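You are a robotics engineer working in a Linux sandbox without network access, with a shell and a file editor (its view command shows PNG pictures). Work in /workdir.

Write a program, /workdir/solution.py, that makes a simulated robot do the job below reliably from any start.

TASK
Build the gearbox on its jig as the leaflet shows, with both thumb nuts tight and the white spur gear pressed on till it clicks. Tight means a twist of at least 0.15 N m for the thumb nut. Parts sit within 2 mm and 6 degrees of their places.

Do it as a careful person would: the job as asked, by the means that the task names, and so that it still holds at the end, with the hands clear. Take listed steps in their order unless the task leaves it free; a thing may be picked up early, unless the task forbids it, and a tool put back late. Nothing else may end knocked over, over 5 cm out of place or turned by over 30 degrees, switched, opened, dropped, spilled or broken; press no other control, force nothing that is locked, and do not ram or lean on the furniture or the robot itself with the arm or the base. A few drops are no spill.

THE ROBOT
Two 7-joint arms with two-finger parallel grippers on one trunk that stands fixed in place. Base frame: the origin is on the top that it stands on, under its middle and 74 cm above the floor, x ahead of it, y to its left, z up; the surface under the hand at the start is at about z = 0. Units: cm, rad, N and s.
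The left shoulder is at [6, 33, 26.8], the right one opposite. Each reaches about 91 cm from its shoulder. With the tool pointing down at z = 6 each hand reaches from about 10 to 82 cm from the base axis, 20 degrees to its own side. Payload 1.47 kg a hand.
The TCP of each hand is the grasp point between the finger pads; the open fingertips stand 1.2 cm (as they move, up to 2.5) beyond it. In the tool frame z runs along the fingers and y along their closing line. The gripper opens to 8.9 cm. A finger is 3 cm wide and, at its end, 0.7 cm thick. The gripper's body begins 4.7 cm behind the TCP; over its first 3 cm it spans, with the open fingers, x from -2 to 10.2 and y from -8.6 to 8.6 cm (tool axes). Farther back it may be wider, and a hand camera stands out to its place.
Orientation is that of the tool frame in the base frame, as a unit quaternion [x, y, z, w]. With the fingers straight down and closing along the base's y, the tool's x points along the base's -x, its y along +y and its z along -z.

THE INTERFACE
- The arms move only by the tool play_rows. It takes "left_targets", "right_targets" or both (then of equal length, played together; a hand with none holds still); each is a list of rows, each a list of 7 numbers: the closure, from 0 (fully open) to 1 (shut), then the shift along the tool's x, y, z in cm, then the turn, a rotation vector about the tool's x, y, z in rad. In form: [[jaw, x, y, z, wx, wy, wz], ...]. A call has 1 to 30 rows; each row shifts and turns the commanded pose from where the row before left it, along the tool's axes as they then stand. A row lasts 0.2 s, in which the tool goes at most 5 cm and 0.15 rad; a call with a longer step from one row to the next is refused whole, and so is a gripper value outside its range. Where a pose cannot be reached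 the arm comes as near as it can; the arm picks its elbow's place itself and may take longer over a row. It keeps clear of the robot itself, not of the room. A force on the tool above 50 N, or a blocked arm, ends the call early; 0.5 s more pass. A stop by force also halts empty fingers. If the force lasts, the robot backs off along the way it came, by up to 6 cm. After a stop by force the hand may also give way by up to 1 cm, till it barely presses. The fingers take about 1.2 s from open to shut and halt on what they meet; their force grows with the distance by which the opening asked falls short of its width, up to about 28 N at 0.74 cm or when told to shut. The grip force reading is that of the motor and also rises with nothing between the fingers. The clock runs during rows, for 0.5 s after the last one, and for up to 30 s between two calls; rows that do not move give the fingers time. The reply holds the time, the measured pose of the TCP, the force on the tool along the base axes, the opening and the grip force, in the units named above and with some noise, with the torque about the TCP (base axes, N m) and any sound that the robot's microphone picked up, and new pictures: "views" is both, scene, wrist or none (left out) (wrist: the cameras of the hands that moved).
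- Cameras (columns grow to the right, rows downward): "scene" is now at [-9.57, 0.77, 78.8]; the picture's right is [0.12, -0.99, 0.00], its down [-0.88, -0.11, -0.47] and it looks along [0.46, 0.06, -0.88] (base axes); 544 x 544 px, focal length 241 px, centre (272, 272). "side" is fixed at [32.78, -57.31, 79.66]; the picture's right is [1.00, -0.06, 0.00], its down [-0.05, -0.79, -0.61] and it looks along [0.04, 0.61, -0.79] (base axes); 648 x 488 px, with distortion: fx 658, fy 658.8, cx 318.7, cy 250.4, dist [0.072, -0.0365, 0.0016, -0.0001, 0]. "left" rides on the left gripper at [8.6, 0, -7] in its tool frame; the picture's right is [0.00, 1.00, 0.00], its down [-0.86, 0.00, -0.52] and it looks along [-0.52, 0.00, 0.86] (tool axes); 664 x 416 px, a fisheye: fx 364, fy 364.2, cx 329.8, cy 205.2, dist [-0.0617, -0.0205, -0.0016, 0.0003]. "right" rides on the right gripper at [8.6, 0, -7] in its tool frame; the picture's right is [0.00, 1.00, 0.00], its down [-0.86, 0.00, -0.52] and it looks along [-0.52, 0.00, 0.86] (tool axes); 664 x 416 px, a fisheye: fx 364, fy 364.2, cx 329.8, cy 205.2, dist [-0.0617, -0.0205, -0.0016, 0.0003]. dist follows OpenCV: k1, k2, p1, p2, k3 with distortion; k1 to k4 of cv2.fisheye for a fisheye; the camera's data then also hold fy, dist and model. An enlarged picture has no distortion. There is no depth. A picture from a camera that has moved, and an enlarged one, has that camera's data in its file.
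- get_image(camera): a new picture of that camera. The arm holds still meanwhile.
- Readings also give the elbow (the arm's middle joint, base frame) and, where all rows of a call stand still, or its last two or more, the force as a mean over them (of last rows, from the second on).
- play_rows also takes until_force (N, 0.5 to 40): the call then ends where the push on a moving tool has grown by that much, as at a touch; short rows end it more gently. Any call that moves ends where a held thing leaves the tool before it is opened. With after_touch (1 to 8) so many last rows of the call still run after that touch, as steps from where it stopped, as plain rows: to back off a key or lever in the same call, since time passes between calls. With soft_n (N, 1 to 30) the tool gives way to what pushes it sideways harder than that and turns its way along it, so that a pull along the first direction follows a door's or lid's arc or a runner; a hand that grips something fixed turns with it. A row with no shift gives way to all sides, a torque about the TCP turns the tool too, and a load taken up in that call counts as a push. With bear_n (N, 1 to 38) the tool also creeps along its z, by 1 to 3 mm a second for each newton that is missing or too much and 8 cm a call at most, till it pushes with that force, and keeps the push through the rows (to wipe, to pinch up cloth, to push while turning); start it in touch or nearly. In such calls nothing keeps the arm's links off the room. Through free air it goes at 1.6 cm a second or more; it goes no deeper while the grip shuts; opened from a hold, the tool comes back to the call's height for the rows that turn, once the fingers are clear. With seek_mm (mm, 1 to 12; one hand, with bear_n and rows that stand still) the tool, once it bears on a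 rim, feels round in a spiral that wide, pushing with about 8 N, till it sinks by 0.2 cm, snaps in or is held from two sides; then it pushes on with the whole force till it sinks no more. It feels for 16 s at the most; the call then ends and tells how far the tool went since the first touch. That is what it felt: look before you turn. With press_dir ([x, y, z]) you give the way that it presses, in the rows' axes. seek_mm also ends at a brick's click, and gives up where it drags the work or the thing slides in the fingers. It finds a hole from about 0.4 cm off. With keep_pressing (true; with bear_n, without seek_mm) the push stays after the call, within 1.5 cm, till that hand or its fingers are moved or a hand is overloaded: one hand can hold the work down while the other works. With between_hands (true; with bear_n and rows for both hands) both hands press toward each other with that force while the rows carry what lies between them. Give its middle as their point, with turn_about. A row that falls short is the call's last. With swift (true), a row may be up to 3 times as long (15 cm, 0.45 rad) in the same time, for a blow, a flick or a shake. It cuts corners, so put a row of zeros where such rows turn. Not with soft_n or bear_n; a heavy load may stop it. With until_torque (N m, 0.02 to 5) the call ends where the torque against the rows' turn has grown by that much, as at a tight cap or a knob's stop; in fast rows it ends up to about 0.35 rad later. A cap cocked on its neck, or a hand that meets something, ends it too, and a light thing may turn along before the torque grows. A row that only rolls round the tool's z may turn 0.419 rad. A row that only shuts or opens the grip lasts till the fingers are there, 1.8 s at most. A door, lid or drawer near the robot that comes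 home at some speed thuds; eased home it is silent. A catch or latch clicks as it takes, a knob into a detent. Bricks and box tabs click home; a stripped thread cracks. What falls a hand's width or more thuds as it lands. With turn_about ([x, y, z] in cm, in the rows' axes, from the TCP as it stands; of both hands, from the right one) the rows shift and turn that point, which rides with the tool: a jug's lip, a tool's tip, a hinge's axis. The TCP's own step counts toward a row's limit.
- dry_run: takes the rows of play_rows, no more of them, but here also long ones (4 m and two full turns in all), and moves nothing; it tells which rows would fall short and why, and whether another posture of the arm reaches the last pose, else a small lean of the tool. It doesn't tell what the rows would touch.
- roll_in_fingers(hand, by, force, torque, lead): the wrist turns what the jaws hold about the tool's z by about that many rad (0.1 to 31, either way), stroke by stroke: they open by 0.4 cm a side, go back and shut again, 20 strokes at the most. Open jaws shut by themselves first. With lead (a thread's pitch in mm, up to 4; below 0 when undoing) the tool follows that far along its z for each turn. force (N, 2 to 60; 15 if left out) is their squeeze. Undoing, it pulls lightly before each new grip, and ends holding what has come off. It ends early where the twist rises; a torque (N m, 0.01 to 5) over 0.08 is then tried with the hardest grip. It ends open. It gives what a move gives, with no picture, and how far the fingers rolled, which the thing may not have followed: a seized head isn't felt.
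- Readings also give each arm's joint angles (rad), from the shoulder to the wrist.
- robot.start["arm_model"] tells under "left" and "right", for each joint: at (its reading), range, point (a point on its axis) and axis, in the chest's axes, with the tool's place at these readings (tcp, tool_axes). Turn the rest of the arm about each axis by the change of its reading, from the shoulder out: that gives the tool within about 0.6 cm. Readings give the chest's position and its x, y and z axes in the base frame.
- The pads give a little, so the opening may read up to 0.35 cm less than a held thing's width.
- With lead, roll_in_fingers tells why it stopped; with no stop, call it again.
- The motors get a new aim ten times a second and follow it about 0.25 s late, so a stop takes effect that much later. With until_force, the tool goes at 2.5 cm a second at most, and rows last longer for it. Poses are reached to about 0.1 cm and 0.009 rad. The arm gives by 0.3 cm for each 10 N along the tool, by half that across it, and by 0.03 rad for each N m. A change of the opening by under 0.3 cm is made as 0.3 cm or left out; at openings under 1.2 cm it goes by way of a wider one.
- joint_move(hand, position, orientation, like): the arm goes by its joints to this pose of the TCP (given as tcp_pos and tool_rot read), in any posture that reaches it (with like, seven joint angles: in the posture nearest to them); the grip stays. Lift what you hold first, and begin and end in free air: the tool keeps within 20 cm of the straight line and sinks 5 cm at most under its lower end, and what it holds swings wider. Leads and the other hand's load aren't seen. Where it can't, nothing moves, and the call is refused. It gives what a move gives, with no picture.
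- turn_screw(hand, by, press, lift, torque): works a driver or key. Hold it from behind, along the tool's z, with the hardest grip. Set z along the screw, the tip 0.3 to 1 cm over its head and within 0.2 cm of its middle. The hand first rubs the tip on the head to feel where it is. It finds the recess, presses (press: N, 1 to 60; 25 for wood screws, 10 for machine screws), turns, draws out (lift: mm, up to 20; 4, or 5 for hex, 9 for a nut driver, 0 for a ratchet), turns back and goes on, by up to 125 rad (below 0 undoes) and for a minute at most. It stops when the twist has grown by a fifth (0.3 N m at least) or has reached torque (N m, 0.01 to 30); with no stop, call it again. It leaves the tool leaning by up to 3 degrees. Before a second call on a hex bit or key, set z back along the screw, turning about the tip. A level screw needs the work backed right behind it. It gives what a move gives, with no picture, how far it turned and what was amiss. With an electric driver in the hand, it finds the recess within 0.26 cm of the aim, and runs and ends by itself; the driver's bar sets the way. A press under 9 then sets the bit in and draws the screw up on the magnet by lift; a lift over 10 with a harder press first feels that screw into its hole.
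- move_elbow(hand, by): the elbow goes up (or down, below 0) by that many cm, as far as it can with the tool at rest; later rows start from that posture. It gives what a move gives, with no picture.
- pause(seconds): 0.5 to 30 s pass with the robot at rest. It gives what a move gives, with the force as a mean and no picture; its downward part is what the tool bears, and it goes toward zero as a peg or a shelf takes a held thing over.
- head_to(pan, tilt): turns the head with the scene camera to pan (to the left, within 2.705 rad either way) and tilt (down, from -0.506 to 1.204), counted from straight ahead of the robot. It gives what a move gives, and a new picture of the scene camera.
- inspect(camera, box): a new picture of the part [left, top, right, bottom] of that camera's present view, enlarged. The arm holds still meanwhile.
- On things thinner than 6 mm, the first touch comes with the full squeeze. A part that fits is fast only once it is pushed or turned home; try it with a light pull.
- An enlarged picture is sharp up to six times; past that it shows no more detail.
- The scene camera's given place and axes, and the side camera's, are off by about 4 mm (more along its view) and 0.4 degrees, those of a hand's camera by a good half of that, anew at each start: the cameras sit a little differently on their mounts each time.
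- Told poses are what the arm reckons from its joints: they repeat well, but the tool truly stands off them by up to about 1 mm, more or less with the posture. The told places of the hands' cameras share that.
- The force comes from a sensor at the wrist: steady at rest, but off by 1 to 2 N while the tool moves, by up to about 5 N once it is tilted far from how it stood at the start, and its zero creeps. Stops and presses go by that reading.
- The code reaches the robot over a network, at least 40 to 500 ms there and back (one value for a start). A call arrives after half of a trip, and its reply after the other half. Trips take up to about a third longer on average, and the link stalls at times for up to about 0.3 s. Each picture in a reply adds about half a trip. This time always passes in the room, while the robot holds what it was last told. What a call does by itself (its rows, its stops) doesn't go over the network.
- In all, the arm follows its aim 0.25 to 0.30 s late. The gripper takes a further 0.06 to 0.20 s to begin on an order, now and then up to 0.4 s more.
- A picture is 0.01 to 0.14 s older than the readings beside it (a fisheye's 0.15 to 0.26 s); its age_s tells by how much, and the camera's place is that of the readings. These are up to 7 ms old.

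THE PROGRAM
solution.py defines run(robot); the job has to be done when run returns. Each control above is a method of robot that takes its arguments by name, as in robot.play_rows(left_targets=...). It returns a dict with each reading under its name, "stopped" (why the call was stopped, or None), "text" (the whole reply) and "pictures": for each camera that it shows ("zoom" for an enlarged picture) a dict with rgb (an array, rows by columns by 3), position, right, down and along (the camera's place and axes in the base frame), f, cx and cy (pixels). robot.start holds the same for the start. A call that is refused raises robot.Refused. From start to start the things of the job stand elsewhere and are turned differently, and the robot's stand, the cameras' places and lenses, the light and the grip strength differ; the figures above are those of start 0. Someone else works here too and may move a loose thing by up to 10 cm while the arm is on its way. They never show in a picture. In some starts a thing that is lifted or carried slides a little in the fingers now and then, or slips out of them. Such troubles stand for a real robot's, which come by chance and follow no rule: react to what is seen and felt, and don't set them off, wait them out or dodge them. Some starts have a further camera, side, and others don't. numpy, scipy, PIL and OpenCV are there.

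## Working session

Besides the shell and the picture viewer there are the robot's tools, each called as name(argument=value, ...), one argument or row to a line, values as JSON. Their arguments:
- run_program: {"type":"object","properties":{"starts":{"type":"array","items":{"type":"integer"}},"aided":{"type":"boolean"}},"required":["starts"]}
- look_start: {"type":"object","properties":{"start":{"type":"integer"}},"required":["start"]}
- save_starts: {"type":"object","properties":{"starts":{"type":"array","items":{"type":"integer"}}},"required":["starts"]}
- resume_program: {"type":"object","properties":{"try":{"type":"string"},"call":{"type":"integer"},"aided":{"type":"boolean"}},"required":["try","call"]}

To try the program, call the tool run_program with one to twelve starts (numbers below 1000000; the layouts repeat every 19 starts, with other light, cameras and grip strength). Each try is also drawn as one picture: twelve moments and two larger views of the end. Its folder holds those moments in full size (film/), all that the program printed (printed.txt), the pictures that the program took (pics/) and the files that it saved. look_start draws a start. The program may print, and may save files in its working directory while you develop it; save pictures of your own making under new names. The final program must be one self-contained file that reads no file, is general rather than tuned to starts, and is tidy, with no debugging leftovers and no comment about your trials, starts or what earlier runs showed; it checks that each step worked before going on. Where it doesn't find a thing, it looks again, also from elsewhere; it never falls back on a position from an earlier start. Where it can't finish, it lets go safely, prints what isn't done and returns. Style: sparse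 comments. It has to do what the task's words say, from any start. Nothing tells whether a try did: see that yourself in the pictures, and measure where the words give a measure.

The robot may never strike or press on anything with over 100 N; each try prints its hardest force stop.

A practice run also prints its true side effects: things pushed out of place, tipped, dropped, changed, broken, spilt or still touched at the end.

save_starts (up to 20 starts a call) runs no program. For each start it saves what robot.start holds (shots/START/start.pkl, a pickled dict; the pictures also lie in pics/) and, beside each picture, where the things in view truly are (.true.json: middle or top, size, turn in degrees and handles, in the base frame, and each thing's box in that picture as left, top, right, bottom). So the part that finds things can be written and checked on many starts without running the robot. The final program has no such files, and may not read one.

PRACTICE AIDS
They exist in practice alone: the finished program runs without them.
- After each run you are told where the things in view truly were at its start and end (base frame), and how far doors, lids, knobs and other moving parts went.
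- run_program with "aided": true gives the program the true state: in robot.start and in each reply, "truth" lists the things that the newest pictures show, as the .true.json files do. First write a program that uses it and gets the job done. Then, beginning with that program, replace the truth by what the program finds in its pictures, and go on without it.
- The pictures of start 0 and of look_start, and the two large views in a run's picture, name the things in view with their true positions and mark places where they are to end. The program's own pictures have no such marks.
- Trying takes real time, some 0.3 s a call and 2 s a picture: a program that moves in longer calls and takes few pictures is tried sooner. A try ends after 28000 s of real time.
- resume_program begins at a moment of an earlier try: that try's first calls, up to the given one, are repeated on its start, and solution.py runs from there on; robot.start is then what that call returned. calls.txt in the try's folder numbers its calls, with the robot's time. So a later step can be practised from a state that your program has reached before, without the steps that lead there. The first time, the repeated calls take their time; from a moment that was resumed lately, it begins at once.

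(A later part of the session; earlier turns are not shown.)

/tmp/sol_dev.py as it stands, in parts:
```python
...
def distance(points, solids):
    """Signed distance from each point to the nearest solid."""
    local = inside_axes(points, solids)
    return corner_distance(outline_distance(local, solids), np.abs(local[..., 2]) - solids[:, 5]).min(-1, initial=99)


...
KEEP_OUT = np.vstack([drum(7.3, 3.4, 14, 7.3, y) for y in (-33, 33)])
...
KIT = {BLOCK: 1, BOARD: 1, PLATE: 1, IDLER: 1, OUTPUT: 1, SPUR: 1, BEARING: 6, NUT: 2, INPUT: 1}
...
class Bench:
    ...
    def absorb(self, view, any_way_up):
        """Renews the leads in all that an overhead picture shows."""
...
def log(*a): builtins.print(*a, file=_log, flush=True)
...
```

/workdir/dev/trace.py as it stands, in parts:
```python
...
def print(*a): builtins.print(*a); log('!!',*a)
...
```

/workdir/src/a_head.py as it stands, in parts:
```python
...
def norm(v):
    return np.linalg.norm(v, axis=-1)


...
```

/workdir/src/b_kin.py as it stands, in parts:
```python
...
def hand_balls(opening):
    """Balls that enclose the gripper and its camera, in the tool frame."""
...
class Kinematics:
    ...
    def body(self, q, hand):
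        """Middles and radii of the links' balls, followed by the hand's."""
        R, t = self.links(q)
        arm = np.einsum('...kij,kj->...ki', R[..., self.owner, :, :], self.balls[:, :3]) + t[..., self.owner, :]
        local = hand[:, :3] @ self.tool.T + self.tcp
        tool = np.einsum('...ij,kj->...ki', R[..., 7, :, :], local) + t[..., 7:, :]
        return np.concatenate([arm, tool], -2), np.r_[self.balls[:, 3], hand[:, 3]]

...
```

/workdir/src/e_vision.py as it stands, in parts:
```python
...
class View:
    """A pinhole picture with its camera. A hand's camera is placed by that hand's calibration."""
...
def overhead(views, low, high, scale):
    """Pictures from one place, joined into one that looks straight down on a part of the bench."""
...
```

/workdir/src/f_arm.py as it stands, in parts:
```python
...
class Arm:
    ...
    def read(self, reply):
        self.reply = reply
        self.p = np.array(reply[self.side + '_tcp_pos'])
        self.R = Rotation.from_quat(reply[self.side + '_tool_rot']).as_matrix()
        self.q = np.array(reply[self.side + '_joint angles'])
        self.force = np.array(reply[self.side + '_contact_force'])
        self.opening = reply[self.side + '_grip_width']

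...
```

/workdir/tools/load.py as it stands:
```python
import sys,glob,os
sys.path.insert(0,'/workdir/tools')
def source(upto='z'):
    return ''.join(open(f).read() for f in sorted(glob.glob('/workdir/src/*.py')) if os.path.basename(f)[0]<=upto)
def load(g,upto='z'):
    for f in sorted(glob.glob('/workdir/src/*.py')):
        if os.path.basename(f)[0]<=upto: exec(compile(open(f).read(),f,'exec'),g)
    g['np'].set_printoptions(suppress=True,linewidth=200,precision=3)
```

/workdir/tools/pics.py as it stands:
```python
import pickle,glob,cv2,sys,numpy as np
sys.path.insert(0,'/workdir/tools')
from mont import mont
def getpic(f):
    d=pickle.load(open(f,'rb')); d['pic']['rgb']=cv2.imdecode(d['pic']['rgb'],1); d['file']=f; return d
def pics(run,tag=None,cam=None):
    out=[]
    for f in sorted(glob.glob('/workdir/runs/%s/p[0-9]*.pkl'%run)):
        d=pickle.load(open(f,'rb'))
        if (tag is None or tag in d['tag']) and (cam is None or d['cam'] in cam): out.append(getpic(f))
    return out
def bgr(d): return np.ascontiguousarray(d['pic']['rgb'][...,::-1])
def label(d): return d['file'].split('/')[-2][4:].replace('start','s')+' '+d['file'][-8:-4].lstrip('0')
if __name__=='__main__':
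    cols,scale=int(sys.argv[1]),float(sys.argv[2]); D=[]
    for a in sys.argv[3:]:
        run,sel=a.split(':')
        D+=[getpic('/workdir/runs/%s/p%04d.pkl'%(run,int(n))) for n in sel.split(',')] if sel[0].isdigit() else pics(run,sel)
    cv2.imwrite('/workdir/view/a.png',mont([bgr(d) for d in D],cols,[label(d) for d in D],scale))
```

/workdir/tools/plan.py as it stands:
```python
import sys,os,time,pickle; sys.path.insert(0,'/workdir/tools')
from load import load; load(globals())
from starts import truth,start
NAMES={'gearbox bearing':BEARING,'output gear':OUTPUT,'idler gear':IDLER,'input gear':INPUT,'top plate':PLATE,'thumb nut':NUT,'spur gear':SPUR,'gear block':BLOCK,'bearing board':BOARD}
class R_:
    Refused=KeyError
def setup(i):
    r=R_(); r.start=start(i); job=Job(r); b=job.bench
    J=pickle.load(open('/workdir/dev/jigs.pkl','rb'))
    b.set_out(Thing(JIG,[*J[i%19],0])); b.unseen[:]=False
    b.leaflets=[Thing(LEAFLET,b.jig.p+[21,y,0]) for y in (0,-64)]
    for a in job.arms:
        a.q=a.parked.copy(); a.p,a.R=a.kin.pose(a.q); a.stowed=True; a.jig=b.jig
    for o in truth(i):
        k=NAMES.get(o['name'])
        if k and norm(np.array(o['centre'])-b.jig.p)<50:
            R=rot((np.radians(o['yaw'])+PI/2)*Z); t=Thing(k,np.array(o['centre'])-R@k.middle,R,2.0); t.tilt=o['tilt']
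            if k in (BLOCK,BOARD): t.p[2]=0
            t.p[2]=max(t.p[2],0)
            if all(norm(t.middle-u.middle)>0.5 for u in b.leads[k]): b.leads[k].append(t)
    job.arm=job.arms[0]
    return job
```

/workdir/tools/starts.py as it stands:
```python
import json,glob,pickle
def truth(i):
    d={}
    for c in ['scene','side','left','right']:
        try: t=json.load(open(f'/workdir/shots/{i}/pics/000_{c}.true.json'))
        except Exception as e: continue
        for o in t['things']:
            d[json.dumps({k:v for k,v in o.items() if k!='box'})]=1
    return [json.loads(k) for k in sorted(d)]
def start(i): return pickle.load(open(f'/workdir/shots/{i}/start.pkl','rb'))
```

```bash
cd /workdir && cat dev/t_survey.py | head -50; sed -n '/^def overhead/,/^def guesses/p' src/e_vision.py | head -130
```

```text
exec(open('/workdir/tools/off.py').read())
from starts import start,truth
KINDS={'gear block':BLOCK,'bearing board':BOARD,'top plate':PLATE,'idler gear':IDLER,'output gear':OUTPUT,'spur gear':SPUR,'gearbox bearing':BEARING,'thumb nut':NUT,'input gear':INPUT}
ims=[]
class R0: pass
for run in runs(sys.argv[1]):
    D=pics(run,'wide')+pics(run,'tile')
    if not D: continue
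    V=[mkview(d,{}) for d in D]; J=np.r_[JIGS[layout(run)],0]; st=start(layout(run))
    B=[Kinematics(st['arm_model'][s],np.array(st['chest position'])).body(np.array(D[0]['last'][s+'_joint angles']),hand_balls(8)) for s in('left','right')]
    V[0].blockers=[np.concatenate(v) for v in zip(*B)]; V[0].blockers[1]=V[0].blockers[1]-0.7
    t0=time.time(); w=overhead(V[:1],[0,-60],[70,70],4); G=scout(JIG,w,MAST); jig=G[0]
    if 0: print(run,'jig',jig.p-J,rotvec(jig.R)[2].round(2),np.round([g.score for g in G[:3]],2),'%.1f'%(time.time()-t0))
    L=[climb(Thing(LEAFLET,jig.p+[22,y,0]),V[:1],[3,7,0,0,0,.08],[2.5,2.5,2,1.5,1.2,1,.8,.6,.5,.5],tries=400) for y in(0,-64)]
    if 0: print('   leaflets',[(np.round(l.p-J,1),rotvec(l.R)[2].round(2),round(l.score,2)) for l in L],[np.round(o['centre']-J-[9.65,0,0],1) for o in truth(layout(run)) if o['name']=='gearbox leaflet'])
    top=overhead(V,J+[-30,-38,0],J+[30,38,0],16)
    T={json.dumps(o['centre']):o for d in D for o in d['truth']} if (json:=__import__('json')) else 0
    cover=np.vstack([MAST]+[l.solids() for l in L]); found=[jig]+L; out=[]
    for name,kind in KINDS.items():
        t0=time.time(); G=scout(kind,top,cover,found); tr=[o for o in T.values() if o['name']==name]
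        ok=[any(norm((g.middle-o['centre']-(jig.p-J))[:2])<1.3 for o in tr) for g in G]
        (out if kind.round else []).append('%s %s|%s(%d)%.0s'%(name[:3],' '.join(['%.2f'%g.score for g,k in zip(G,ok) if k][-2:]),' '.join(['%.2f'%g.score+(str(np.round(g.middle-J)[:2].astype(int))+'t%.0f'%np.degrees(tilt_of(g.axis)) if kind.round else '') for g,k in zip(G,ok) if not k][:1]),len(tr),time.time()-t0))
        found+=G[:max(1,len(tr))]
        if kind is INPUT:
            H=hints(kind,top,cover,False); dd=norm((H-tr[0]['centre'])[:,:2]); out.append('hint %d/%d d%.1f %.0fs'%(dd.argmin(),len(H),dd.min(),time.time()-t0))
    print(run[9:]+' '+'; '.join(out)); ims.append(cv2.resize(draw(top,found),None,fx=.5,fy=.5,interpolation=cv2.INTER_AREA))
cv2.imwrite('/workdir/view/a.png',mont(ims,3))
def overhead(views, low, high, scale):
    """Pictures from one place, joined into one that looks straight down on a part of the bench."""
    eye = views[0].eye
    xs, ys = np.arange(high[0], low[0], -1 / scale), np.arange(high[1], low[1], -1 / scale)
    floor = np.stack([*np.meshgrid(xs, ys, indexing='ij'), np.zeros((len(xs), len(ys)))], -1)
    rgb, covered = 0, 0
    for view in views:
        uv = view.project(floor)
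        inside = np.clip(np.minimum(uv, view.size - 1 - uv).min(-1, keepdims=True), 0, 40) ** 2 * (view.f / 100) ** 6
        rgb, covered = rgb + inside * sample(view.rgb, uv), covered + inside
    rgb = np.where(covered > 0, rgb / (covered + 1e-9), np.median(views[0].rgb, (0, 1)))
    joined = View(dict(rgb=rgb.astype(np.uint8), f=scale * eye[2], position=eye, right=-Y, down=-X, along=-Z,
                       cx=(high[1] - eye[1]) * scale + 0.5, cy=(high[0] - eye[0]) * scale + 0.5))
    joined.blockers, joined.covered, joined.tint = views[0].blockers, covered[..., 0] > 0, 0.8
    return joined


def hints(kind, view, cover, upset):
    """Places where an overhead picture has a patch of the thing's colour, or for a grey gear, much fine detail."""
    scale, colour = view.f / view.eye[2], view.colours()[int(kind.paint[0, 3])]
    sigma = min(0.45 * kind.size, 2.5) * scale
    if kind in (INPUT, SPUR):
        field = view.slopes(0.06 * scale)[0]
        field = field / (norm(field) + 10)[..., None]
        sigma = 0.55 * kind.solids[:, 3].max() * scale
        heat = smoothed(norm(field), sigma) - norm(smoothed(field, sigma))
        if upset and kind is INPUT:
            steel = view.colours()[STEEL]
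            heat = smoothed(norm(field) * steel, sigma) - 0.7 * smoothed(steel, 3 * sigma)
    else:
        heat = smoothed(colour, sigma) - 0.9 * smoothed(colour, 2.2 * sigma)
    width = int(max(kind.size, 2) * scale) | 1
    v, u = np.nonzero((heat == cv2.dilate(heat, np.ones((width, width), np.uint8))) & (heat > 0.07))
    order = np.argsort(-heat[v, u])
    points = view.ground(np.c_[u, v][order], kind.height / 2)
    return points[view.sees(points, cover)]


def scout(kind, view, cover, others=(), upset=False):
    """Things of a kind in an overhead picture, the likeliest first: those that stand or lean, or else those fallen over."""
    found, points = [], hints(kind, view, cover, upset)
    for other in others:
        if other.kind.round and other.kind is not kind and other.score > 0.9:
            points = points[norm(view.project(points) - view.project(other.middle)) > 0.7 * other.kind.size * view.scale(other.p)]
    attitudes = [R for R in kind.attitudes if (R[2, 2] < 0.75) == upset]
    for point in points[:40 if kind is INPUT and not upset else 14 if kind.size < 3 else 6] if attitudes else ():
        for guess in guesses(kind, [view], point, 0.6 * kind.size + 0.3, attitudes, keep=2):
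            spread = [0.2, 0.2, 0.1] + ([0.15] * 3 if kind.round else [0, 0, 0.04])
            found.append(climb(guess, [view], spread, kind.grain * np.array([1, 1, 0.8, 0.6, 0.5, 0.5]), tries=100))
            found[-1].score -= 0.1 * min(tilt_of(found[-1].axis), 1.2) * kind.round
    kept = []
    for thing in sorted(found, key=lambda t: -t.score):
        if all(norm(thing.middle - k.middle) > max(1.9, 0.7 * kind.size) for k in kept):
            kept.append(thing)
    return kept


def refine(thing, views, cover, spread=(0.15,) * 6, axes=np.eye(3)):
    return climb(thing, views, spread, thing.kind.grain * np.array([1, 1, 0.8, 0.7, 0.6, 0.5, 0.4, 0.4]), cover, axes)


def rated(thing, view, cover):
    """The thing, with a score from 0 to 1 for how surely the picture shows it just so."""
    still = np.zeros((1, 3))
    match = scores(thing, [view], 0.4 * thing.kind.grain, still, still, np.zeros(1), cover)[0]
    return Thing(thing.kind, thing.p, thing.R, (thing.score + match) / 2)


def sharpen(thing, views, cover):
    """Fits a thing to all pictures, then closely to the last: the arm stands a little differently for each."""
    ray, depth = frame(thing.middle - views[-1].eye, X), 0.3
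    if len(views) > 1:
        thing, depth = refine(refine(thing, views, cover), views[-1:], cover, [0.12, 0.12] + [0.02] * 4, ray), 0.05
    thing = settle(thing, views[-1:], [0.15, 0.15, depth] + [0.1] * 3, cover, ray, (0.14, 0.1, 0.07, 0.05, 0.04))
    if thing.kind in (BEARING, NUT) and thing.axis[2] < 0:
        thing = thing.shifted(0, PI * thing.R[:, 0])
    return rated(thing, views[-1], cover)


def locate(lead, view, radius, heights, cover):
    """The best match for a thing near where it was thought to be."""
    kind, views = lead.kind, [view]
    axes = frame(lead.middle - view.eye, X) if kind.round else np.eye(3)
    spread = [0.15, 0.15, 0.4, 0.15, 0.15, 0.15] if kind.round else [0.15, 0.15, 0.15, 0.05, 0.08, 0.03]
    found, tilts = [lead], np.round([R[2, 2] for R in kind.attitudes], 2)
    for tilt in np.unique(tilts):
        found += guesses(kind, views, lead.middle, radius, np.array(kind.attitudes)[tilts == tilt], heights, 3)
    found = [climb(t, views, spread, kind.grain * np.array([1, 1, 0.8, 0.7]), cover, axes, 100) for t in found]
    found = [refine(t, views, cover, spread, axes) for t in sorted(found, key=lambda t: -t.score)[:10]]
    best = max(found, key=lambda t: t.score)
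    widest = best.p + best.R @ kind.solids[kind.solids[:, 3].argmax(), :3]
    over = rot(PI * best.R[:, 1])
    found += [refine(t, views, cover, spread, axes) for t in (best, best.carried(widest - over @ widest, over))]
    found = [sharpen(t, views, cover) for t in found if t.score > best.score - 0.15]
    return max(found, key=lambda t: t.score + 0.03 * t.axis[2])
```

```bash
cd /workdir && cat tools/selfc.py | head -40; sed -n 1,16p src/b_kin.py; cat runs/*/log.txt | grep -h REFUSED | sed -E 's/\[[-0-9. ]+\]//' | sed -E 's/[0-9.]+/N/g' | cut -c1-200 | sort | uniq -c | sort -rn | head
```

```text
import sys; A=sys.argv[1:]; exec(open('/workdir/tools/off.py').read())
from starts import start
import re
st=start(0); K={s[0]:Kinematics(st['arm_model'][s],np.array(st['chest position'])) for s in('left','right')}
park=np.array([0,-0.9,0,1.45,0,2,0]); out=[]
for run in runs(A[0]):
    L=open('/workdir/runs/%s/log.txt'%run).read().split('\n'); h='l'; W={'l':8.88,'r':8.88}; Q={'l':park,'r':park}
    for i,l in enumerate(L):
        m=re.search(r' (play_|roll_) ([lr]) .* w ([\d.]+)',l)
        if m: W[m[2]]=float(m[3]); h=m[2]
        V=[np.array(x.split(),float) for x in re.findall(r'\[([-0-9. e]+)\]',l)] if ' jm ' in l or 'REFUSED' in l else []; V=[a for a in V if len(a)==7]
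        if not V: continue
        if ' jm ' in l: h=l.split(' jm ')[1][0]; Q[h]=V[0]
        k=K[h]; hand=hand_balls(W[h]); C,r=k.body(V[0],hand); own=np.r_[k.owner,[7]*len(hand)]
        D=norm(C[:,None]-C)-r[:,None]-r; ok=(own[:,None]+4<=own)&(own[:,None]<4)|(own[:,None]==4)&(own==7)
        a,b=np.unravel_index(np.where(ok,D,99).argmin(),D.shape); o='r' if h=='l' else 'l'
        C2,r2=K[o].body(Q[o],hand_balls(8.8)); D2=(norm(C[:,None]-C2)-r[:,None]-r2); a2,b2=np.unravel_index(D2.argmin(),D2.shape)
        d57=np.where((own[:,None]==5)&(own==7),D,99).min(); d35=np.where((own[:,None]==2)&(own==5),D,99).min()
        out.append((min(D[a,b],D2.min()),'%s %s %s self %.1f (%d,%d:%d) other %.1f (%d:%d,%d) 5-7 %.1f 2-5 %.1f q %s'%(run[4:],h,'REF' if 'REF' in l else 'ok ',D[a,b],own[a],own[b],b-len(k.owner),D2.min(),own[a2],a2-len(k.owner),b2,d57,d35,np.round(V[0],2))))
seen=set(); n=0
for c,s in sorted(out):
    if s not in seen and ('REF' in s or n<22): print(s); n+='ok ' in s
    seen.add(s)


# ---------------------------------------------------------------- the arm's geometry

# Balls round the left arm's links, from its shoulder, with all joints at zero. The right arm mirrors it.
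LINKS = [
    (0, np.r_[[[0, 0, -26.8, 6.5], [-7.5, 0, -24, 2.5]], chain([0, 0, -22], [0, 0, -10], 4, 5.1)]),
    (1, chain([0, 0, -5], [0, 0.5, 0], 2, 6.2)),
    (2, np.r_[chain([0, -7, 0], [0, -7, 11], 3, 5.8), chain([0, -3.5, 13], [0, 0, 15], 2, 5.8)]),
    (3, chain([0, 0, 20], [5.25, -0.5, 29.3], 3, 5.8)),
    (4, np.r_[chain([5.25, 6.5, 29.3], [-2.5, 6.5, 41], 3, 5.4), chain([-2.5, 2.5, 43], [-2.5, 0, 46], 2, 5.2)]),
    (5, np.r_[chain([-2.5, 0, 50], [-2.5, 4, 57], 3, 4.8), chain([-2.5, 5, 63.6], [-2.5, -0.5, 63.6], 2, 5.0)]),
    (6, chain([-10.1, 0, 62], [-10.1, 0, 71], 3, 4.8)),
]


    281    REFUSED joint_move it found no way there; nothing moved 
```

```bash
cd /workdir && cat > tools/selfc2.py <<'E'
import sys; A=sys.argv[1:]; exec(open('/workdir/tools/off.py').read())
from starts import start
import re,glob
st=start(0); K={s[0]:Kinematics(st['arm_model'][s],np.array(st['chest position'])) for s in('left','right')}
D=[]
for f in sorted(glob.glob('/workdir/runs/02[1-9]*/log.txt')+glob.glob('/workdir/runs/0[3-9]*/log.txt')):
    L=open(f).read().split('\n'); h='l'; W={'l':8.88,'r':8.88}; last=None
    for l in L:
        m=re.search(r' (play_|roll_) ([lr]) .* w ([\d.]+)',l)
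        if m: W[m[2]]=float(m[3])
        V=[np.array(x.split(),float) for x in re.findall(r'\[([-0-9. e]+)\]',l)] if ' jm ' in l or 'REFUSED' in l else []; V=[a for a in V if len(a)==7]
        if not V: continue
        if ' jm ' in l: h=l.split(' jm ')[1][0]; last=V[0]
        D.append((f.split('/')[3],h,'REF' in l,V[0],W[h],np.abs(V[0]-last).max() if last is not None else 9))
pickle.dump(D,open('/tmp/refs.pkl','wb'))
rows=[]
for run,h,ref,q,w,step in D:
    if q[3]<2.7 and not ref: continue
    k=K[h]; hand=hand_balls(w); C,r=k.body(q,hand); own=np.r_[k.owner,[7]*len(hand)]
    d=norm(C[:,None]-C)-r[:,None]-r
    f=lambda a,b: d[own==a][:,own==b].min()
    rows.append((run,h,ref,q,step,[f(0,7),f(1,7),f(2,7),f(0,6),f(1,6),f(2,6),f(1,5),f(2,5),f(3,5),f(2,4)],(distance(C[own==7],KEEP_OUT)-r[own==7]).min()))
names='07 17 27 06 16 26 15 25 35 24'.split()
ok=np.array([r[5]+[r[6],-r[3][3]] for r in rows if not r[2]]); rf=[r for r in rows if r[2]]
print(len(ok),len(rf)); print(dict(zip(names+['ko','q4'],ok.min(0).round(2))))
lim=ok.min(0); seen=set()
for r in rf:
    v=np.array(r[5]+[r[6],-r[3][3]]); why=[n for n,a,b in zip(names+['ko','q4'],v,lim) if a<b]
    key=tuple(np.round(r[3],1))
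    if not why and key not in seen and r[4]<0.5: print(r[0],r[1],np.round(r[3],2),'step %.2f'%r[4],np.round(v,1))
    seen.add(key)
from collections import Counter
print(Counter(tuple(n for n,a,b in zip(names+['ko','q4'],np.array(r[5]+[r[6],-r[3][3]]),lim) if a<b) for r in rf))
E
python3 tools/selfc2.py
```

```text
398 248
{'07': np.float64(3.38), '17': np.float64(0.89), '27': np.float64(0.27), '06': np.float64(9.59), '16': np.float64(3.13), '26': np.float64(1.11), '15': np.float64(2.18), '25': np.float64(0.72), '35': np.float64(6.93), '24': np.float64(0.48), 'ko': np.float64(1.55), 'q4': np.float64(-3.12)}
028_start16 l [ 0.23 -1.77  0.92  2.97  0.93  1.91 -1.39] step 0.12 [ 7.2  5.   0.7 12.7  7.6  2.   4.3  0.7  8.5  0.5  7.3 -3. ]
028_start16 l [ 0.08 -1.74  0.85  2.91  0.87  1.94 -0.08] step 0.20 [ 7.6  6.2  0.5 14.2  8.5  2.8  6.1  2.5  9.2  1.9  6.7 -2.9]
028_start16 l [ 0.12 -1.74  0.88  2.93  0.89  1.93 -0.05] step 0.18 [ 7.3  6.   0.6 13.6  8.2  2.4  5.5  1.9  8.9  1.4  6.  -2.9]
028_start16 l [ 0.17 -1.65  0.76  2.81  0.77  1.91 -1.18] step 0.33 [10.7  6.3  0.3 17.3 10.6  5.2  9.1  4.8 10.2  4.   9.5 -2.8]
028_start16 l [ 0.36 -1.77  0.83  3.    0.92  1.7  -0.89] step 0.08 [ 8.9  6.   1.3 14.1  8.   3.2  3.4  0.7  8.2  0.5  9.9 -3. ]
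028_start16 l [ 0.35 -1.64  0.81  3.01  0.83  1.71 -0.91] step 0.02 [ 7.   4.5  0.7 12.8  7.2  2.7  3.4  0.8  8.1  0.5  8.2 -3. ]
Counter({('25', '24'): 95, (): 71, ('15', '25', '24'): 17, ('26', '15', '25', '24'): 15, ('25',): 13, ('17',): 12, ('24',): 11, ('27', '25', '24'): 9, ('06', '26', '15', '25', '24'): 3, ('17', '16'): 2})
```

```bash
cd /workdir && n=$(grep -n 'MOUNT upper output' runs/028_start14/log.txt | head -1 | cut -d: -f1); W=200 tools/lg 028_start14 $n $((n+14)); n=$(grep -n 'MOUNT upper input' runs/028_start14/log.txt | head -1 | cut -d: -f1); W=200 tools/lg 028_start14 $n $((n+30)); grep absorb runs/028_start14/log.txt | cut -c1-600; cat dev/t_plan.py
```

```text
> MOUNT upper output bearing
> take beari[13.76 15.07 1.68] t7 s1.30
 plan_grasp: right inf
 plan_grasp: left inf
 [189] t446 jm r [14.43 13.88 10.88]
 pic190 locate: beari[13.65 15.39 1.62] t1 s0.82 TRUE d[-0.05 -0.01 -0.08] t0
 plan_grasp: right inf
 plan_grasp: left inf
> take beari[14.47 19.75 1.55] t0 s1.28
 plan_grasp: right 1.09 hold 0 open 3.6 direct 0 pitch 0.20 tilt 0.20
 [191] t453 jm r [17.67 14.18 9.11]
 pic192 locate: beari[14.4 20.07 1.58] t0 s0.84 TRUE d[-0. -0.03 -0.12] t0
 plan_grasp: right 1.17 hold 0 open 3.6 direct 0 pitch 0.20 tilt 0.20
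> MOUNT upper input bearing
> take beari[13.74 15.33 1.67] t0 s0.96
 plan_grasp: right inf
 plan_grasp: left inf
 [262] t611 jm r [15.05 14.96 10.87]
 pic263 locate: beari[13.75 15.36 1.69] t0 s0.90 TRUE d[0.05 -0.04 -0.01] t0
 plan_grasp: right inf
 plan_grasp: left inf
> drag beari[13.75 15.36 1.69] t0 s0.96
 drag: dragged
!! upper input bearing: the bearing could not be grasped where it lay
> recover
 [264] t616 r [15.05 15.02 10.88] f [0.3 -0.1 0.1] w 1.2 
> MOUNT upper input bearing
> take beari[13.75 15.36 1.69] t0 s0.96
 plan_grasp: right inf
 plan_grasp: left inf
 [265] t618 jm r [15.06 15.01 10.89]
 pic266 locate: beari[13.75 15.36 1.67] t1 s0.90 TRUE d[0.05 -0.04 -0.03] t0
 plan_grasp: right inf
 plan_grasp: left inf
> drag beari[13.75 15.36 1.67] t0 s0.96
 drag: dragged
!! upper input bearing: the bearing could not be grasped where it lay
> recover
 [267] t622 r [15.05 15.02 10.88] f [0.2 -0.1 0.2] w 1.2 
> MOUNT upper input bearing
> take beari[13.75 15.36 1.67] t0 s0.96
 plan_grasp: right inf
 absorb: gear [31,-24,0.6:1.46 42,-43,0.6:1.11] beari[19,17,0.6:1.46 29,-24,0.6:1.07] top p[41,-4,0.4:1.48] idler[22,3,2.1:0.79] outpu[35,-3,2.1:0.74] spur [13,14,3.1:0.70 14,19,2.3:0.69] beari[23,14,1.6:1.33 19,14,1.6:1.32 19,19,1.6:1.31 24,18,1.6:1.30 14,15,1.7:1.30 14,20,1.6:1.28] thumb[45,9,0.7:1.33 33,28,0.6:1.26] input[9,-11,2.6:0.76 2,-30,2.6:0.59] unseen 187 (142.7s)
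exec(open('/workdir/tools/plan.py').read())
for i in map(int,sys.argv[1:]):
    job=setup(i); b=job.bench; s='L%d '%i; t0=time.time()
    for step in STEPS:
        k=step[0]
        if not b.leads[k]: s+=k.name[:3]+':none '
        else:
            t=min(b.leads[k],key=lambda t:norm(t.p-b.jig.p))
            arm,q,g=job.best_grasp(t,step)
            if arm is None: s+='%s:INF%s '%(k.name[:3],np.round(t.middle))
            else:
                c=plan_grasp(arm,t,job.seat(arm,step))[0]; job.arm=arm
                c2=plan_seating(arm,t.relative(g.p,g.R),0,job.seat(arm,step),q,t)[0] if g.direct else -1
                s+='%s:%s%s '%(k.name[:3],arm.side[0],'' if c<3 and 0<c2<3.5 else '(%.1f,%.1f)'%(c,c2))
            b.forget(t)
        b.built.append(job.seat(job.arm,step))
    print(s,'%.0fs'%(time.time()-t0),flush=True)
```

```bash
cd /workdir && ls runs/028_start7/pics | head -40 | tr '\n' ' '; cat tools/off.py | head -40; sed -n '1,/^def overhead/p' src/e_vision.py | sed -n '1,175p'
```

```text
000_left.json 000_left.png 000_right.json 000_right.png 000_scene.json 000_scene.png 000_side.json 000_side.png 006_scene.json 006_scene.png 011_zoom.json 011_zoom.png 014_zoom.json 014_zoom.png 016_zoom.json 016_zoom.png 019_zoom.json 019_zoom.png 025_scene.json 025_scene.png 026_zoom.json 026_zoom.png 027_zoom.json 027_zoom.png 028_zoom.json 028_zoom.png 029_zoom.json 029_zoom.png 030_zoom.json 030_zoom.png 031_zoom.json 031_zoom.png 032_zoom.json 032_zoom.png 033_zoom.json 033_zoom.png 034_zoom.json 034_zoom.png import sys,os,time; sys.path.insert(0,'/workdir/tools')
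from load import load; load(globals(),'f')
from pics import *
JIGS={0:(29.5,6),1:(24.5,31),2:(29.5,36),3:(19.5,1),4:(24.5,1),5:(29.5,-4),8:(29.5,-4),11:(24.5,-9),12:(29.5,-4),13:(29.5,-4),16:(19.5,1)}
class FakeArm:
    camera=Arm.camera
    def __init__(s): s.mount=np.zeros(6)
def mkview(d,arms):
    if d['cam']=='scene': v=View(d['pic'])
    else:
        a=arms.setdefault(d['cam'],FakeArm()); a.p=np.array(d['last'][d['cam']+'_tcp_pos']); v=View(d['pic'],a)
    v.d=d; return v
def draw(v,things,cover=NOTHING,crop=None,size=400,col=(255,0,255)):
    im=np.ascontiguousarray(v.rgb[...,::-1]); k=1; o=np.zeros(2)
    if crop:
        c=v.project(things[0].middle); h=crop*v.scale(things[0].middle); k=size/2/h; o=c-h
        im=cv2.warpAffine(im,np.array([[k,0,-o[0]*k],[0,k,-o[1]*k]]),(size,size),flags=cv2.INTER_CUBIC)
        im=np.clip(im*(200/max(np.percentile(im,97),1)),0,255).astype(np.uint8)
    for t in things:
        e,_,p=t.features(v,cover); P=e[:,:3]@t.R.T+t.p; T=e[:,3:6]@t.R.T
        for a,b in zip(v.project(P-0.035*T),v.project(P+0.035*T)):
            cv2.line(im,tuple(((a-o)*k*8).astype(int).tolist()),tuple(((b-o)*k*8).astype(int).tolist()),col,1,cv2.LINE_AA,3)
    return im
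def runs(pat): return [os.path.basename(r) for r in sorted(glob.glob('/workdir/runs/'+pat))]
def layout(run): return int(run.split('start')[1])%19


# ---------------------------------------------------------------- seeing

NOTHING = np.zeros((0, 16))


def ramp(v, low, high):
    return np.clip((v - low) / (high - low), 0, 1)


def smoothed(image, sigma):
    return cv2.GaussianBlur(image, (0, 0), sigma)


def sample(image, uv):
    flat = uv.reshape(-1, uv.shape[-2], 2).astype(np.float32)
    return cv2.remap(image, flat, None, cv2.INTER_LINEAR).reshape(uv.shape[:-1] + image.shape[2:])


def doubled(t):
    """The normal to an image direction, at twice its angle, so that its sign does not matter."""
    t = unit(t)
    return np.stack([t[..., 1] ** 2 - t[..., 0] ** 2, -2 * t[..., 0] * t[..., 1]], -1)


class View:
    """A pinhole picture with its camera. A hand's camera is placed by that hand's calibration."""

    def __init__(self, picture, arm=None):
        self.rgb, self.f, self.arm = picture['rgb'], picture['f'], arm
        self.centre = np.array([picture['cx'], picture['cy']]) - 0.5
        self.size = np.array(self.rgb.shape[1::-1])
        self.eye = np.array(picture['position'], float)
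        self.axes = Rotation.from_matrix(np.array([picture['right'], picture['down'], picture['along']]).T).as_matrix()
        self.blockers = np.zeros((0, 3)), np.zeros(0)
        self.tint, self.cache = 0.3, {}
        if arm is not None:
            self.tool = arm.p.copy(), self.axes @ CAMERA_AXES.T
            self.place()

    def place(self):
        self.eye, self.axes = self.arm.camera(*self.tool)

    def project(self, points):
        v = (points - self.eye) @ self.axes
        return self.f * v[..., :2] / np.maximum(v[..., 2:], 0.1) + self.centre

    def ground(self, uv, z):
        ray = np.c_[(uv - self.centre) / self.f, np.ones(len(uv))] @ self.axes.T
        return self.eye + ray * (z - self.eye[2]) / np.minimum(ray[:, 2:], -1e-3)

    def scale(self, point):
        return self.f / max((point - self.eye) @ self.axes[:, 2], 1)

    def lines_up(self, a, b, within):
        return norm(self.project(a.middle) - self.project(b.middle)) < within * self.scale(a.middle)

    def sees(self, points, cover=NOTHING):
        uv = self.project(points)
        return (((uv > 2) & (uv < self.size - 3)).all(1) & ~hidden(points, self.eye, cover)
                & ~behind_balls(points, self.eye, *self.blockers))

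    def colours(self):
        if 'colours' not in self.cache:
            rgb = smoothed(self.rgb.astype(np.float32), 1.0)
            logs = np.log(rgb + 6)
            u, v, light = logs[..., 0] - logs[..., 1], logs[..., 1] - logs[..., 2], rgb.max(2) / np.median(rgb.max(2))
            grey = ramp(np.hypot(u, v - 0.03), 0.24, 0.14)
            self.cache['colours'] = [
                ramp(v - 0.5 * np.minimum(u, 0.25), 0.3, 0.46) * ramp(u, -0.16, -0.06) * ramp(u, 0.6, 0.45),
                ramp(v + 0.3 * u, 0.08, 0.2) * ramp(u, -0.1, -0.2),
                ramp(v, -0.2, -0.33) * ramp(u, -0.15, -0.3), ramp(u, 0.38, 0.58) * ramp(v, 0.55, 0.35),
                grey, ramp(np.hypot(u, v - 0.03), 0.34, 0.24) * ramp(light, 1.1, 1.35), grey * ramp(light, 1.1, 0.8),
                grey * ramp(rgb.max(2) / np.percentile(rgb.max(2), 90), 0.33, 0.48)]
        return self.cache['colours']

    def slopes(self, sigma):
        """Edge strength by direction, and the same evened out so that faint edges count like bold ones."""
        sigma = 1.5 ** max(0, round(np.log(sigma / 0.8) / np.log(1.5))) * 0.8
        if sigma not in self.cache:
            image = smoothed(np.sqrt(self.rgb.astype(np.float32) + 4), sigma)
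            gx, gy = (cv2.Sobel(image, cv2.CV_32F, *d) for d in ((1, 0), (0, 1)))
            xx, yy, xy = dot(gx, gx), dot(gy, gy), dot(gx, gy)
            raw = np.dstack([xx - yy, 2 * xy]) / np.float32(max(np.percentile(xx + yy, 40), 0.02 / sigma ** 2))
            strength = norm(raw)
            peak = smoothed(cv2.dilate(strength, np.ones((int(3 * sigma) | 1,) * 2, np.uint8)), sigma / 2)
            self.cache[sigma] = raw, raw / (peak + 8)[..., None]
        return self.cache[sigma]

    def pooled(self, grain, point):
        """Edge directions and colours, spread over `grain` cm at the depth of a point."""
        scale = self.scale(point)
        fine, pool = max(0.8, 0.022 * scale, 0.2 * grain * scale), 1.3 ** round(np.log(grain * scale) / np.log(1.3))
        if ('pool', pool) not in self.cache:
            shrink = max(1, int(pool / 1.5))
            small = [cv2.resize(m[:len(m) // shrink * shrink, :m.shape[1] // shrink * shrink], None, fx=1 / shrink,
                                fy=1 / shrink, interpolation=cv2.INTER_AREA) for m in [self.slopes(fine)[1]] + self.colours()]
            gain = np.float32(np.hypot(pool, fine) / fine)
            field = smoothed(small[0], pool / shrink) * gain
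            field /= np.maximum(1, norm(field) / 0.9)[..., None]
            self.cache['pool', pool] = shrink, field, [smoothed(2 * m - 1, 0.5 * pool / shrink) for m in small[1:]]
        return self.cache['pool', pool]


def weights(view, edges, paint):
    """Shares of edges and paint in a score. A thing that shows little cannot score in full."""
    return edges[:, 6] / (edges[:, 6].sum() + 15), view.tint * paint[:, 4] / (np.abs(paint[:, 4]).sum() + 3)


def distinct(along, weight):
    """Edge directions less most of their mean, so that mere stripes do not score."""
    return along - 0.7 * (weight @ along)[..., None, :]


def scores(thing, views, grain, shifts, turns, spins, cover=NOTHING):
    """How well the thing matches the pictures after each of some small moves."""
    total, kind = 0, thing.kind
    R = rot(turns) @ thing.R
    for view in views:
        edges, spinning, paint = thing.features(view, cover)
        shrink, field, colours = view.pooled(grain, thing.middle)
        we, wp = weights(view, edges, paint)

        def pixels(points, R):
            return (view.project((points - kind.middle) @ R.swapaxes(1, 2) + (thing.middle + shifts)[:, None]) + 0.5) / shrink - 0.5

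        spun = R @ rot(spins[:, None] * Z)
        uv, ahead = (np.concatenate([pixels(points[spinning], spun), pixels(points[~spinning], R)], 1)
                     for points in (edges[:, :3], edges[:, :3] + 0.02 * edges[:, 3:6]))
        if len(edges):
            total = total + dot(sample(field, uv), distinct(doubled(ahead - uv), we)) @ we
        for c in np.unique(paint[:, 3]):
            some = paint[:, 3] == c
            total = total + sample(colours[int(c)], pixels(paint[some, :3], R)) @ wp[some]
    return total / len(views) + np.zeros(len(shifts))


def climb(thing, views, spread, grains, cover=NOTHING, axes=np.eye(3), tries=160):
    """Moves the thing to where it matches best, by trying ever smaller random moves."""
    random, kind = np.random.default_rng(0), thing.kind
    shape = np.diag(np.r_[spread, 0.5 * kind.period] ** 2 + 1e-12)
    for n, grain in enumerate(grains):
        moves = random.multivariate_normal(np.zeros(7), shape, tries)
        moves[0] = 0
        if n < len(grains) // 2:
            moves[1::3, 6] = (random.random(len(moves[1::3])) - 0.5) * kind.period
        shifts, turns = moves[:, :3] @ axes.T, moves[:, 3:6] @ axes.T
        if kind.round:
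            turns -= np.outer(turns @ thing.axis, thing.axis)
        score = scores(thing, views, grain, shifts, turns, moves[:, 6], cover)
        best = np.argsort(-score)[:tries // 10]
        top = best[0]
        share = np.exp((score[best] - score[top]) / (0.5 * (score[top] - score[best[-1]]) + 1e-6))
        share /= share.sum()
        spin = moves[top, 6] + share @ np.clip(wrap(moves[best, 6] - moves[top, 6], kind.period + 1e-9), -0.1 * kind.period, 0.1 * kind.period)
        thing = thing.shifted(share @ shifts[best], share @ turns[best], spin)
        thing.score = score[top]
        shape = 0.45 * shape + 0.55 * np.cov(moves[best].T)
    return thing


def guesses(kind, views, point, radius, attitudes, heights=(0.0,), keep=6):
    """Likely poses near a point, by matching the thing in each attitude at every place."""
    grain = max(kind.grain, 1.2 / views[0].scale(point))
    steps = np.arange(-radius, radius + 1e-6, grain)
    depths = np.array([kind.depth(R) for R in attitudes])
    levels = np.arange(depths.min() + heights[0], depths.max() + heights[-1] + 2 * grain, 1.5 * grain)
    grid = np.stack(np.meshgrid(levels, point[0] + steps, point[1] + steps, indexing='ij'), -1)[..., [1, 2, 0]]
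    middle = np.r_[point[:2], depths[0] + np.mean(heights)]
    crops = []
    for view in views:
        shrink, field, colours = view.pooled(grain, middle)
        step, at = 0.8 * grain * view.scale(middle), view.project(middle)
        offsets = np.round((view.project(grid) - at) / step).astype(int)
```

```bash
cd /workdir && cat > dev/t_mem.py <<'E'
exec(open('/workdir/tools/plan.py').read())
import glob,json,resource,tracemalloc,cProfile,pstats
from PIL import Image
run=sys.argv[1]; job=setup(int(run.split('start')[1])); b=job.bench; b.leads={k:[] for k in KIT}
F=sorted(glob.glob('/workdir/runs/%s/pics/*.json'%run)); i=[n for n,f in enumerate(F) if f.endswith('scene.json')][2]
V=[]
for f in F[i:i+10]:
    d=json.load(open(f)); d['rgb']=np.array(Image.open(f[:-4]+'png').convert('RGB'))
    for k in('position','right','down','along'): d[k]=np.array(d[k])
    V.append(View(d))
rss=lambda: resource.getrusage(resource.RUSAGE_SELF).ru_maxrss//1024
print(V[1].rgb.shape,rss()); t=time.time()
o=overhead(V,b.spots.min(0),b.spots.max(0),16); print(o.rgb.shape,rss(),time.time()-t)
_s=scout
def scout(k,*a):
    t=time.time(); r=_s(k,*a); print(k.name,rss(),'%.1f'%(time.time()-t),end='; '); return r
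pr=cProfile.Profile(); pr.enable(); b.absorb(o,len(sys.argv)>2); pr.disable(); print()
pstats.Stats(pr).sort_stats('tottime').print_stats(7)
E
python3 dev/t_mem.py 028_start7 | grep -v '^$' | cut -c1-400; sed -n '/^def guesses/,/^def settle/p' src/e_vision.py | tail -n +9
```

```text
(544, 544, 3) 101
(1088, 1344, 3) 335 1.8575198650360107
gear block 362 2.0; bearing board 362 1.6; top plate 418 2.1; idler gear 529 0.8; output gear 529 0.4; spur gear 530 2.1; bearing 641 0.7; thumb nut 641 0.9; input gear 641 6.0; 
         2368430 function calls (2368418 primitive calls) in 16.710 seconds
   Ordered by: internal time
   List reduced from 279 to 7 due to restriction <7>
   ncalls  tottime  percall  cumtime  percall filename:lineno(function)
     6280    4.760    0.001    4.760    0.001 {matchTemplate}
      104    2.646    0.025    2.646    0.025 {GaussianBlur}
   120839    1.685    0.000    1.685    0.000 {method 'reduce' of 'numpy.ufunc' objects}
    11507    1.026    0.000    1.026    0.000 /workdir/src/e_vision.py:45(project)
     5764    0.689    0.000    1.653    0.000 /workdir/src/e_vision.py:125(pixels)
     7147    0.400    0.000    1.517    0.000 /workdir/src/c_solid.py:44(hidden)
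    crops = []
    for view in views:
        shrink, field, colours = view.pooled(grain, middle)
        step, at = 0.8 * grain * view.scale(middle), view.project(middle)
        offsets = np.round((view.project(grid) - at) / step).astype(int)
        half = int(1.5 * kind.size / (0.8 * grain)) + 1
        span = min(np.abs(offsets).max(), 200)
        line = np.arange(-half - span, half + span + 1) * step
        uv = (at + np.stack(np.meshgrid(line, line), -1) + 0.5) / shrink - 0.5
        used = [int(c) for c in np.unique(kind.paint[:, 3])]
        layers = [*cv2.split(sample(field, uv)), *(sample(colours[c], uv) for c in used)]
        index = np.clip(offsets + span, 0, 2 * span) @ [1, 2 * span + 1]
        crops.append((view, step, at, half, used, layers, index))
    found = []
    for R, depth in zip(attitudes, depths):
        some = np.nonzero((levels > depth + heights[0] - 0.76 * grain) & (levels < depth + heights[-1] + 0.76 * grain))[0]
        centre = np.r_[point[:2], levels[some].mean()]
        thing, total = Thing(kind, centre - R @ kind.middle, R), 0
        for view, step, at, half, used, layers, index in crops:
            edges, _, paint = thing.features(view)
            we, wp = weights(view, edges, paint)
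            points = np.r_[edges[:, :3], paint[:, :3], edges[:, :3] + 0.02 * edges[:, 3:6]] @ R.T + thing.p
            uv, n = (view.project(points) - view.project(centre)) / step, len(edges)
            cells = np.clip(np.round(uv).astype(int) + half, 0, 2 * half) @ [1, 2 * half + 1]
            along = distinct(doubled(uv[-n:] - uv[:n]), we) * we[:, None]
            parts = [(cells[:n], along[:, 0]), (cells[:n], along[:, 1])] + [(cells[n:-n], wp * (paint[:, 3] == c)) for c in used]
            match = sum(cv2.matchTemplate(layer, np.bincount(*part, (2 * half + 1) ** 2).reshape(2 * half + 1, -1).astype(np.float32),
                                          cv2.TM_CCORR) for layer, part in zip(layers, parts))
            total = total + match.ravel()[index[some]] / len(views)
        for _ in range(2):
            best = np.unravel_index(total.argmax(), total.shape)
            place = grid[some[best[0]], best[1], best[2]]
            found.append(Thing(kind, place - R @ kind.middle, R, total[best]))
            total[:, norm(grid[0, ..., :2] - place[:2]) < 1.2] = -1
    found.sort(key=lambda t: -t.score)
    kept = []
    for thing in found:
        if len(kept) < keep and all(not views[0].lines_up(thing, k, 0.8) or thing.axis @ k.axis < 0.88 for k in kept):
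            kept.append(thing)
    return kept


def settle(thing, views, spread, cover=NOTHING, axes=np.eye(3), reaches=(0.12, 0.08, 0.05, 0.04), calibrate=None):
```

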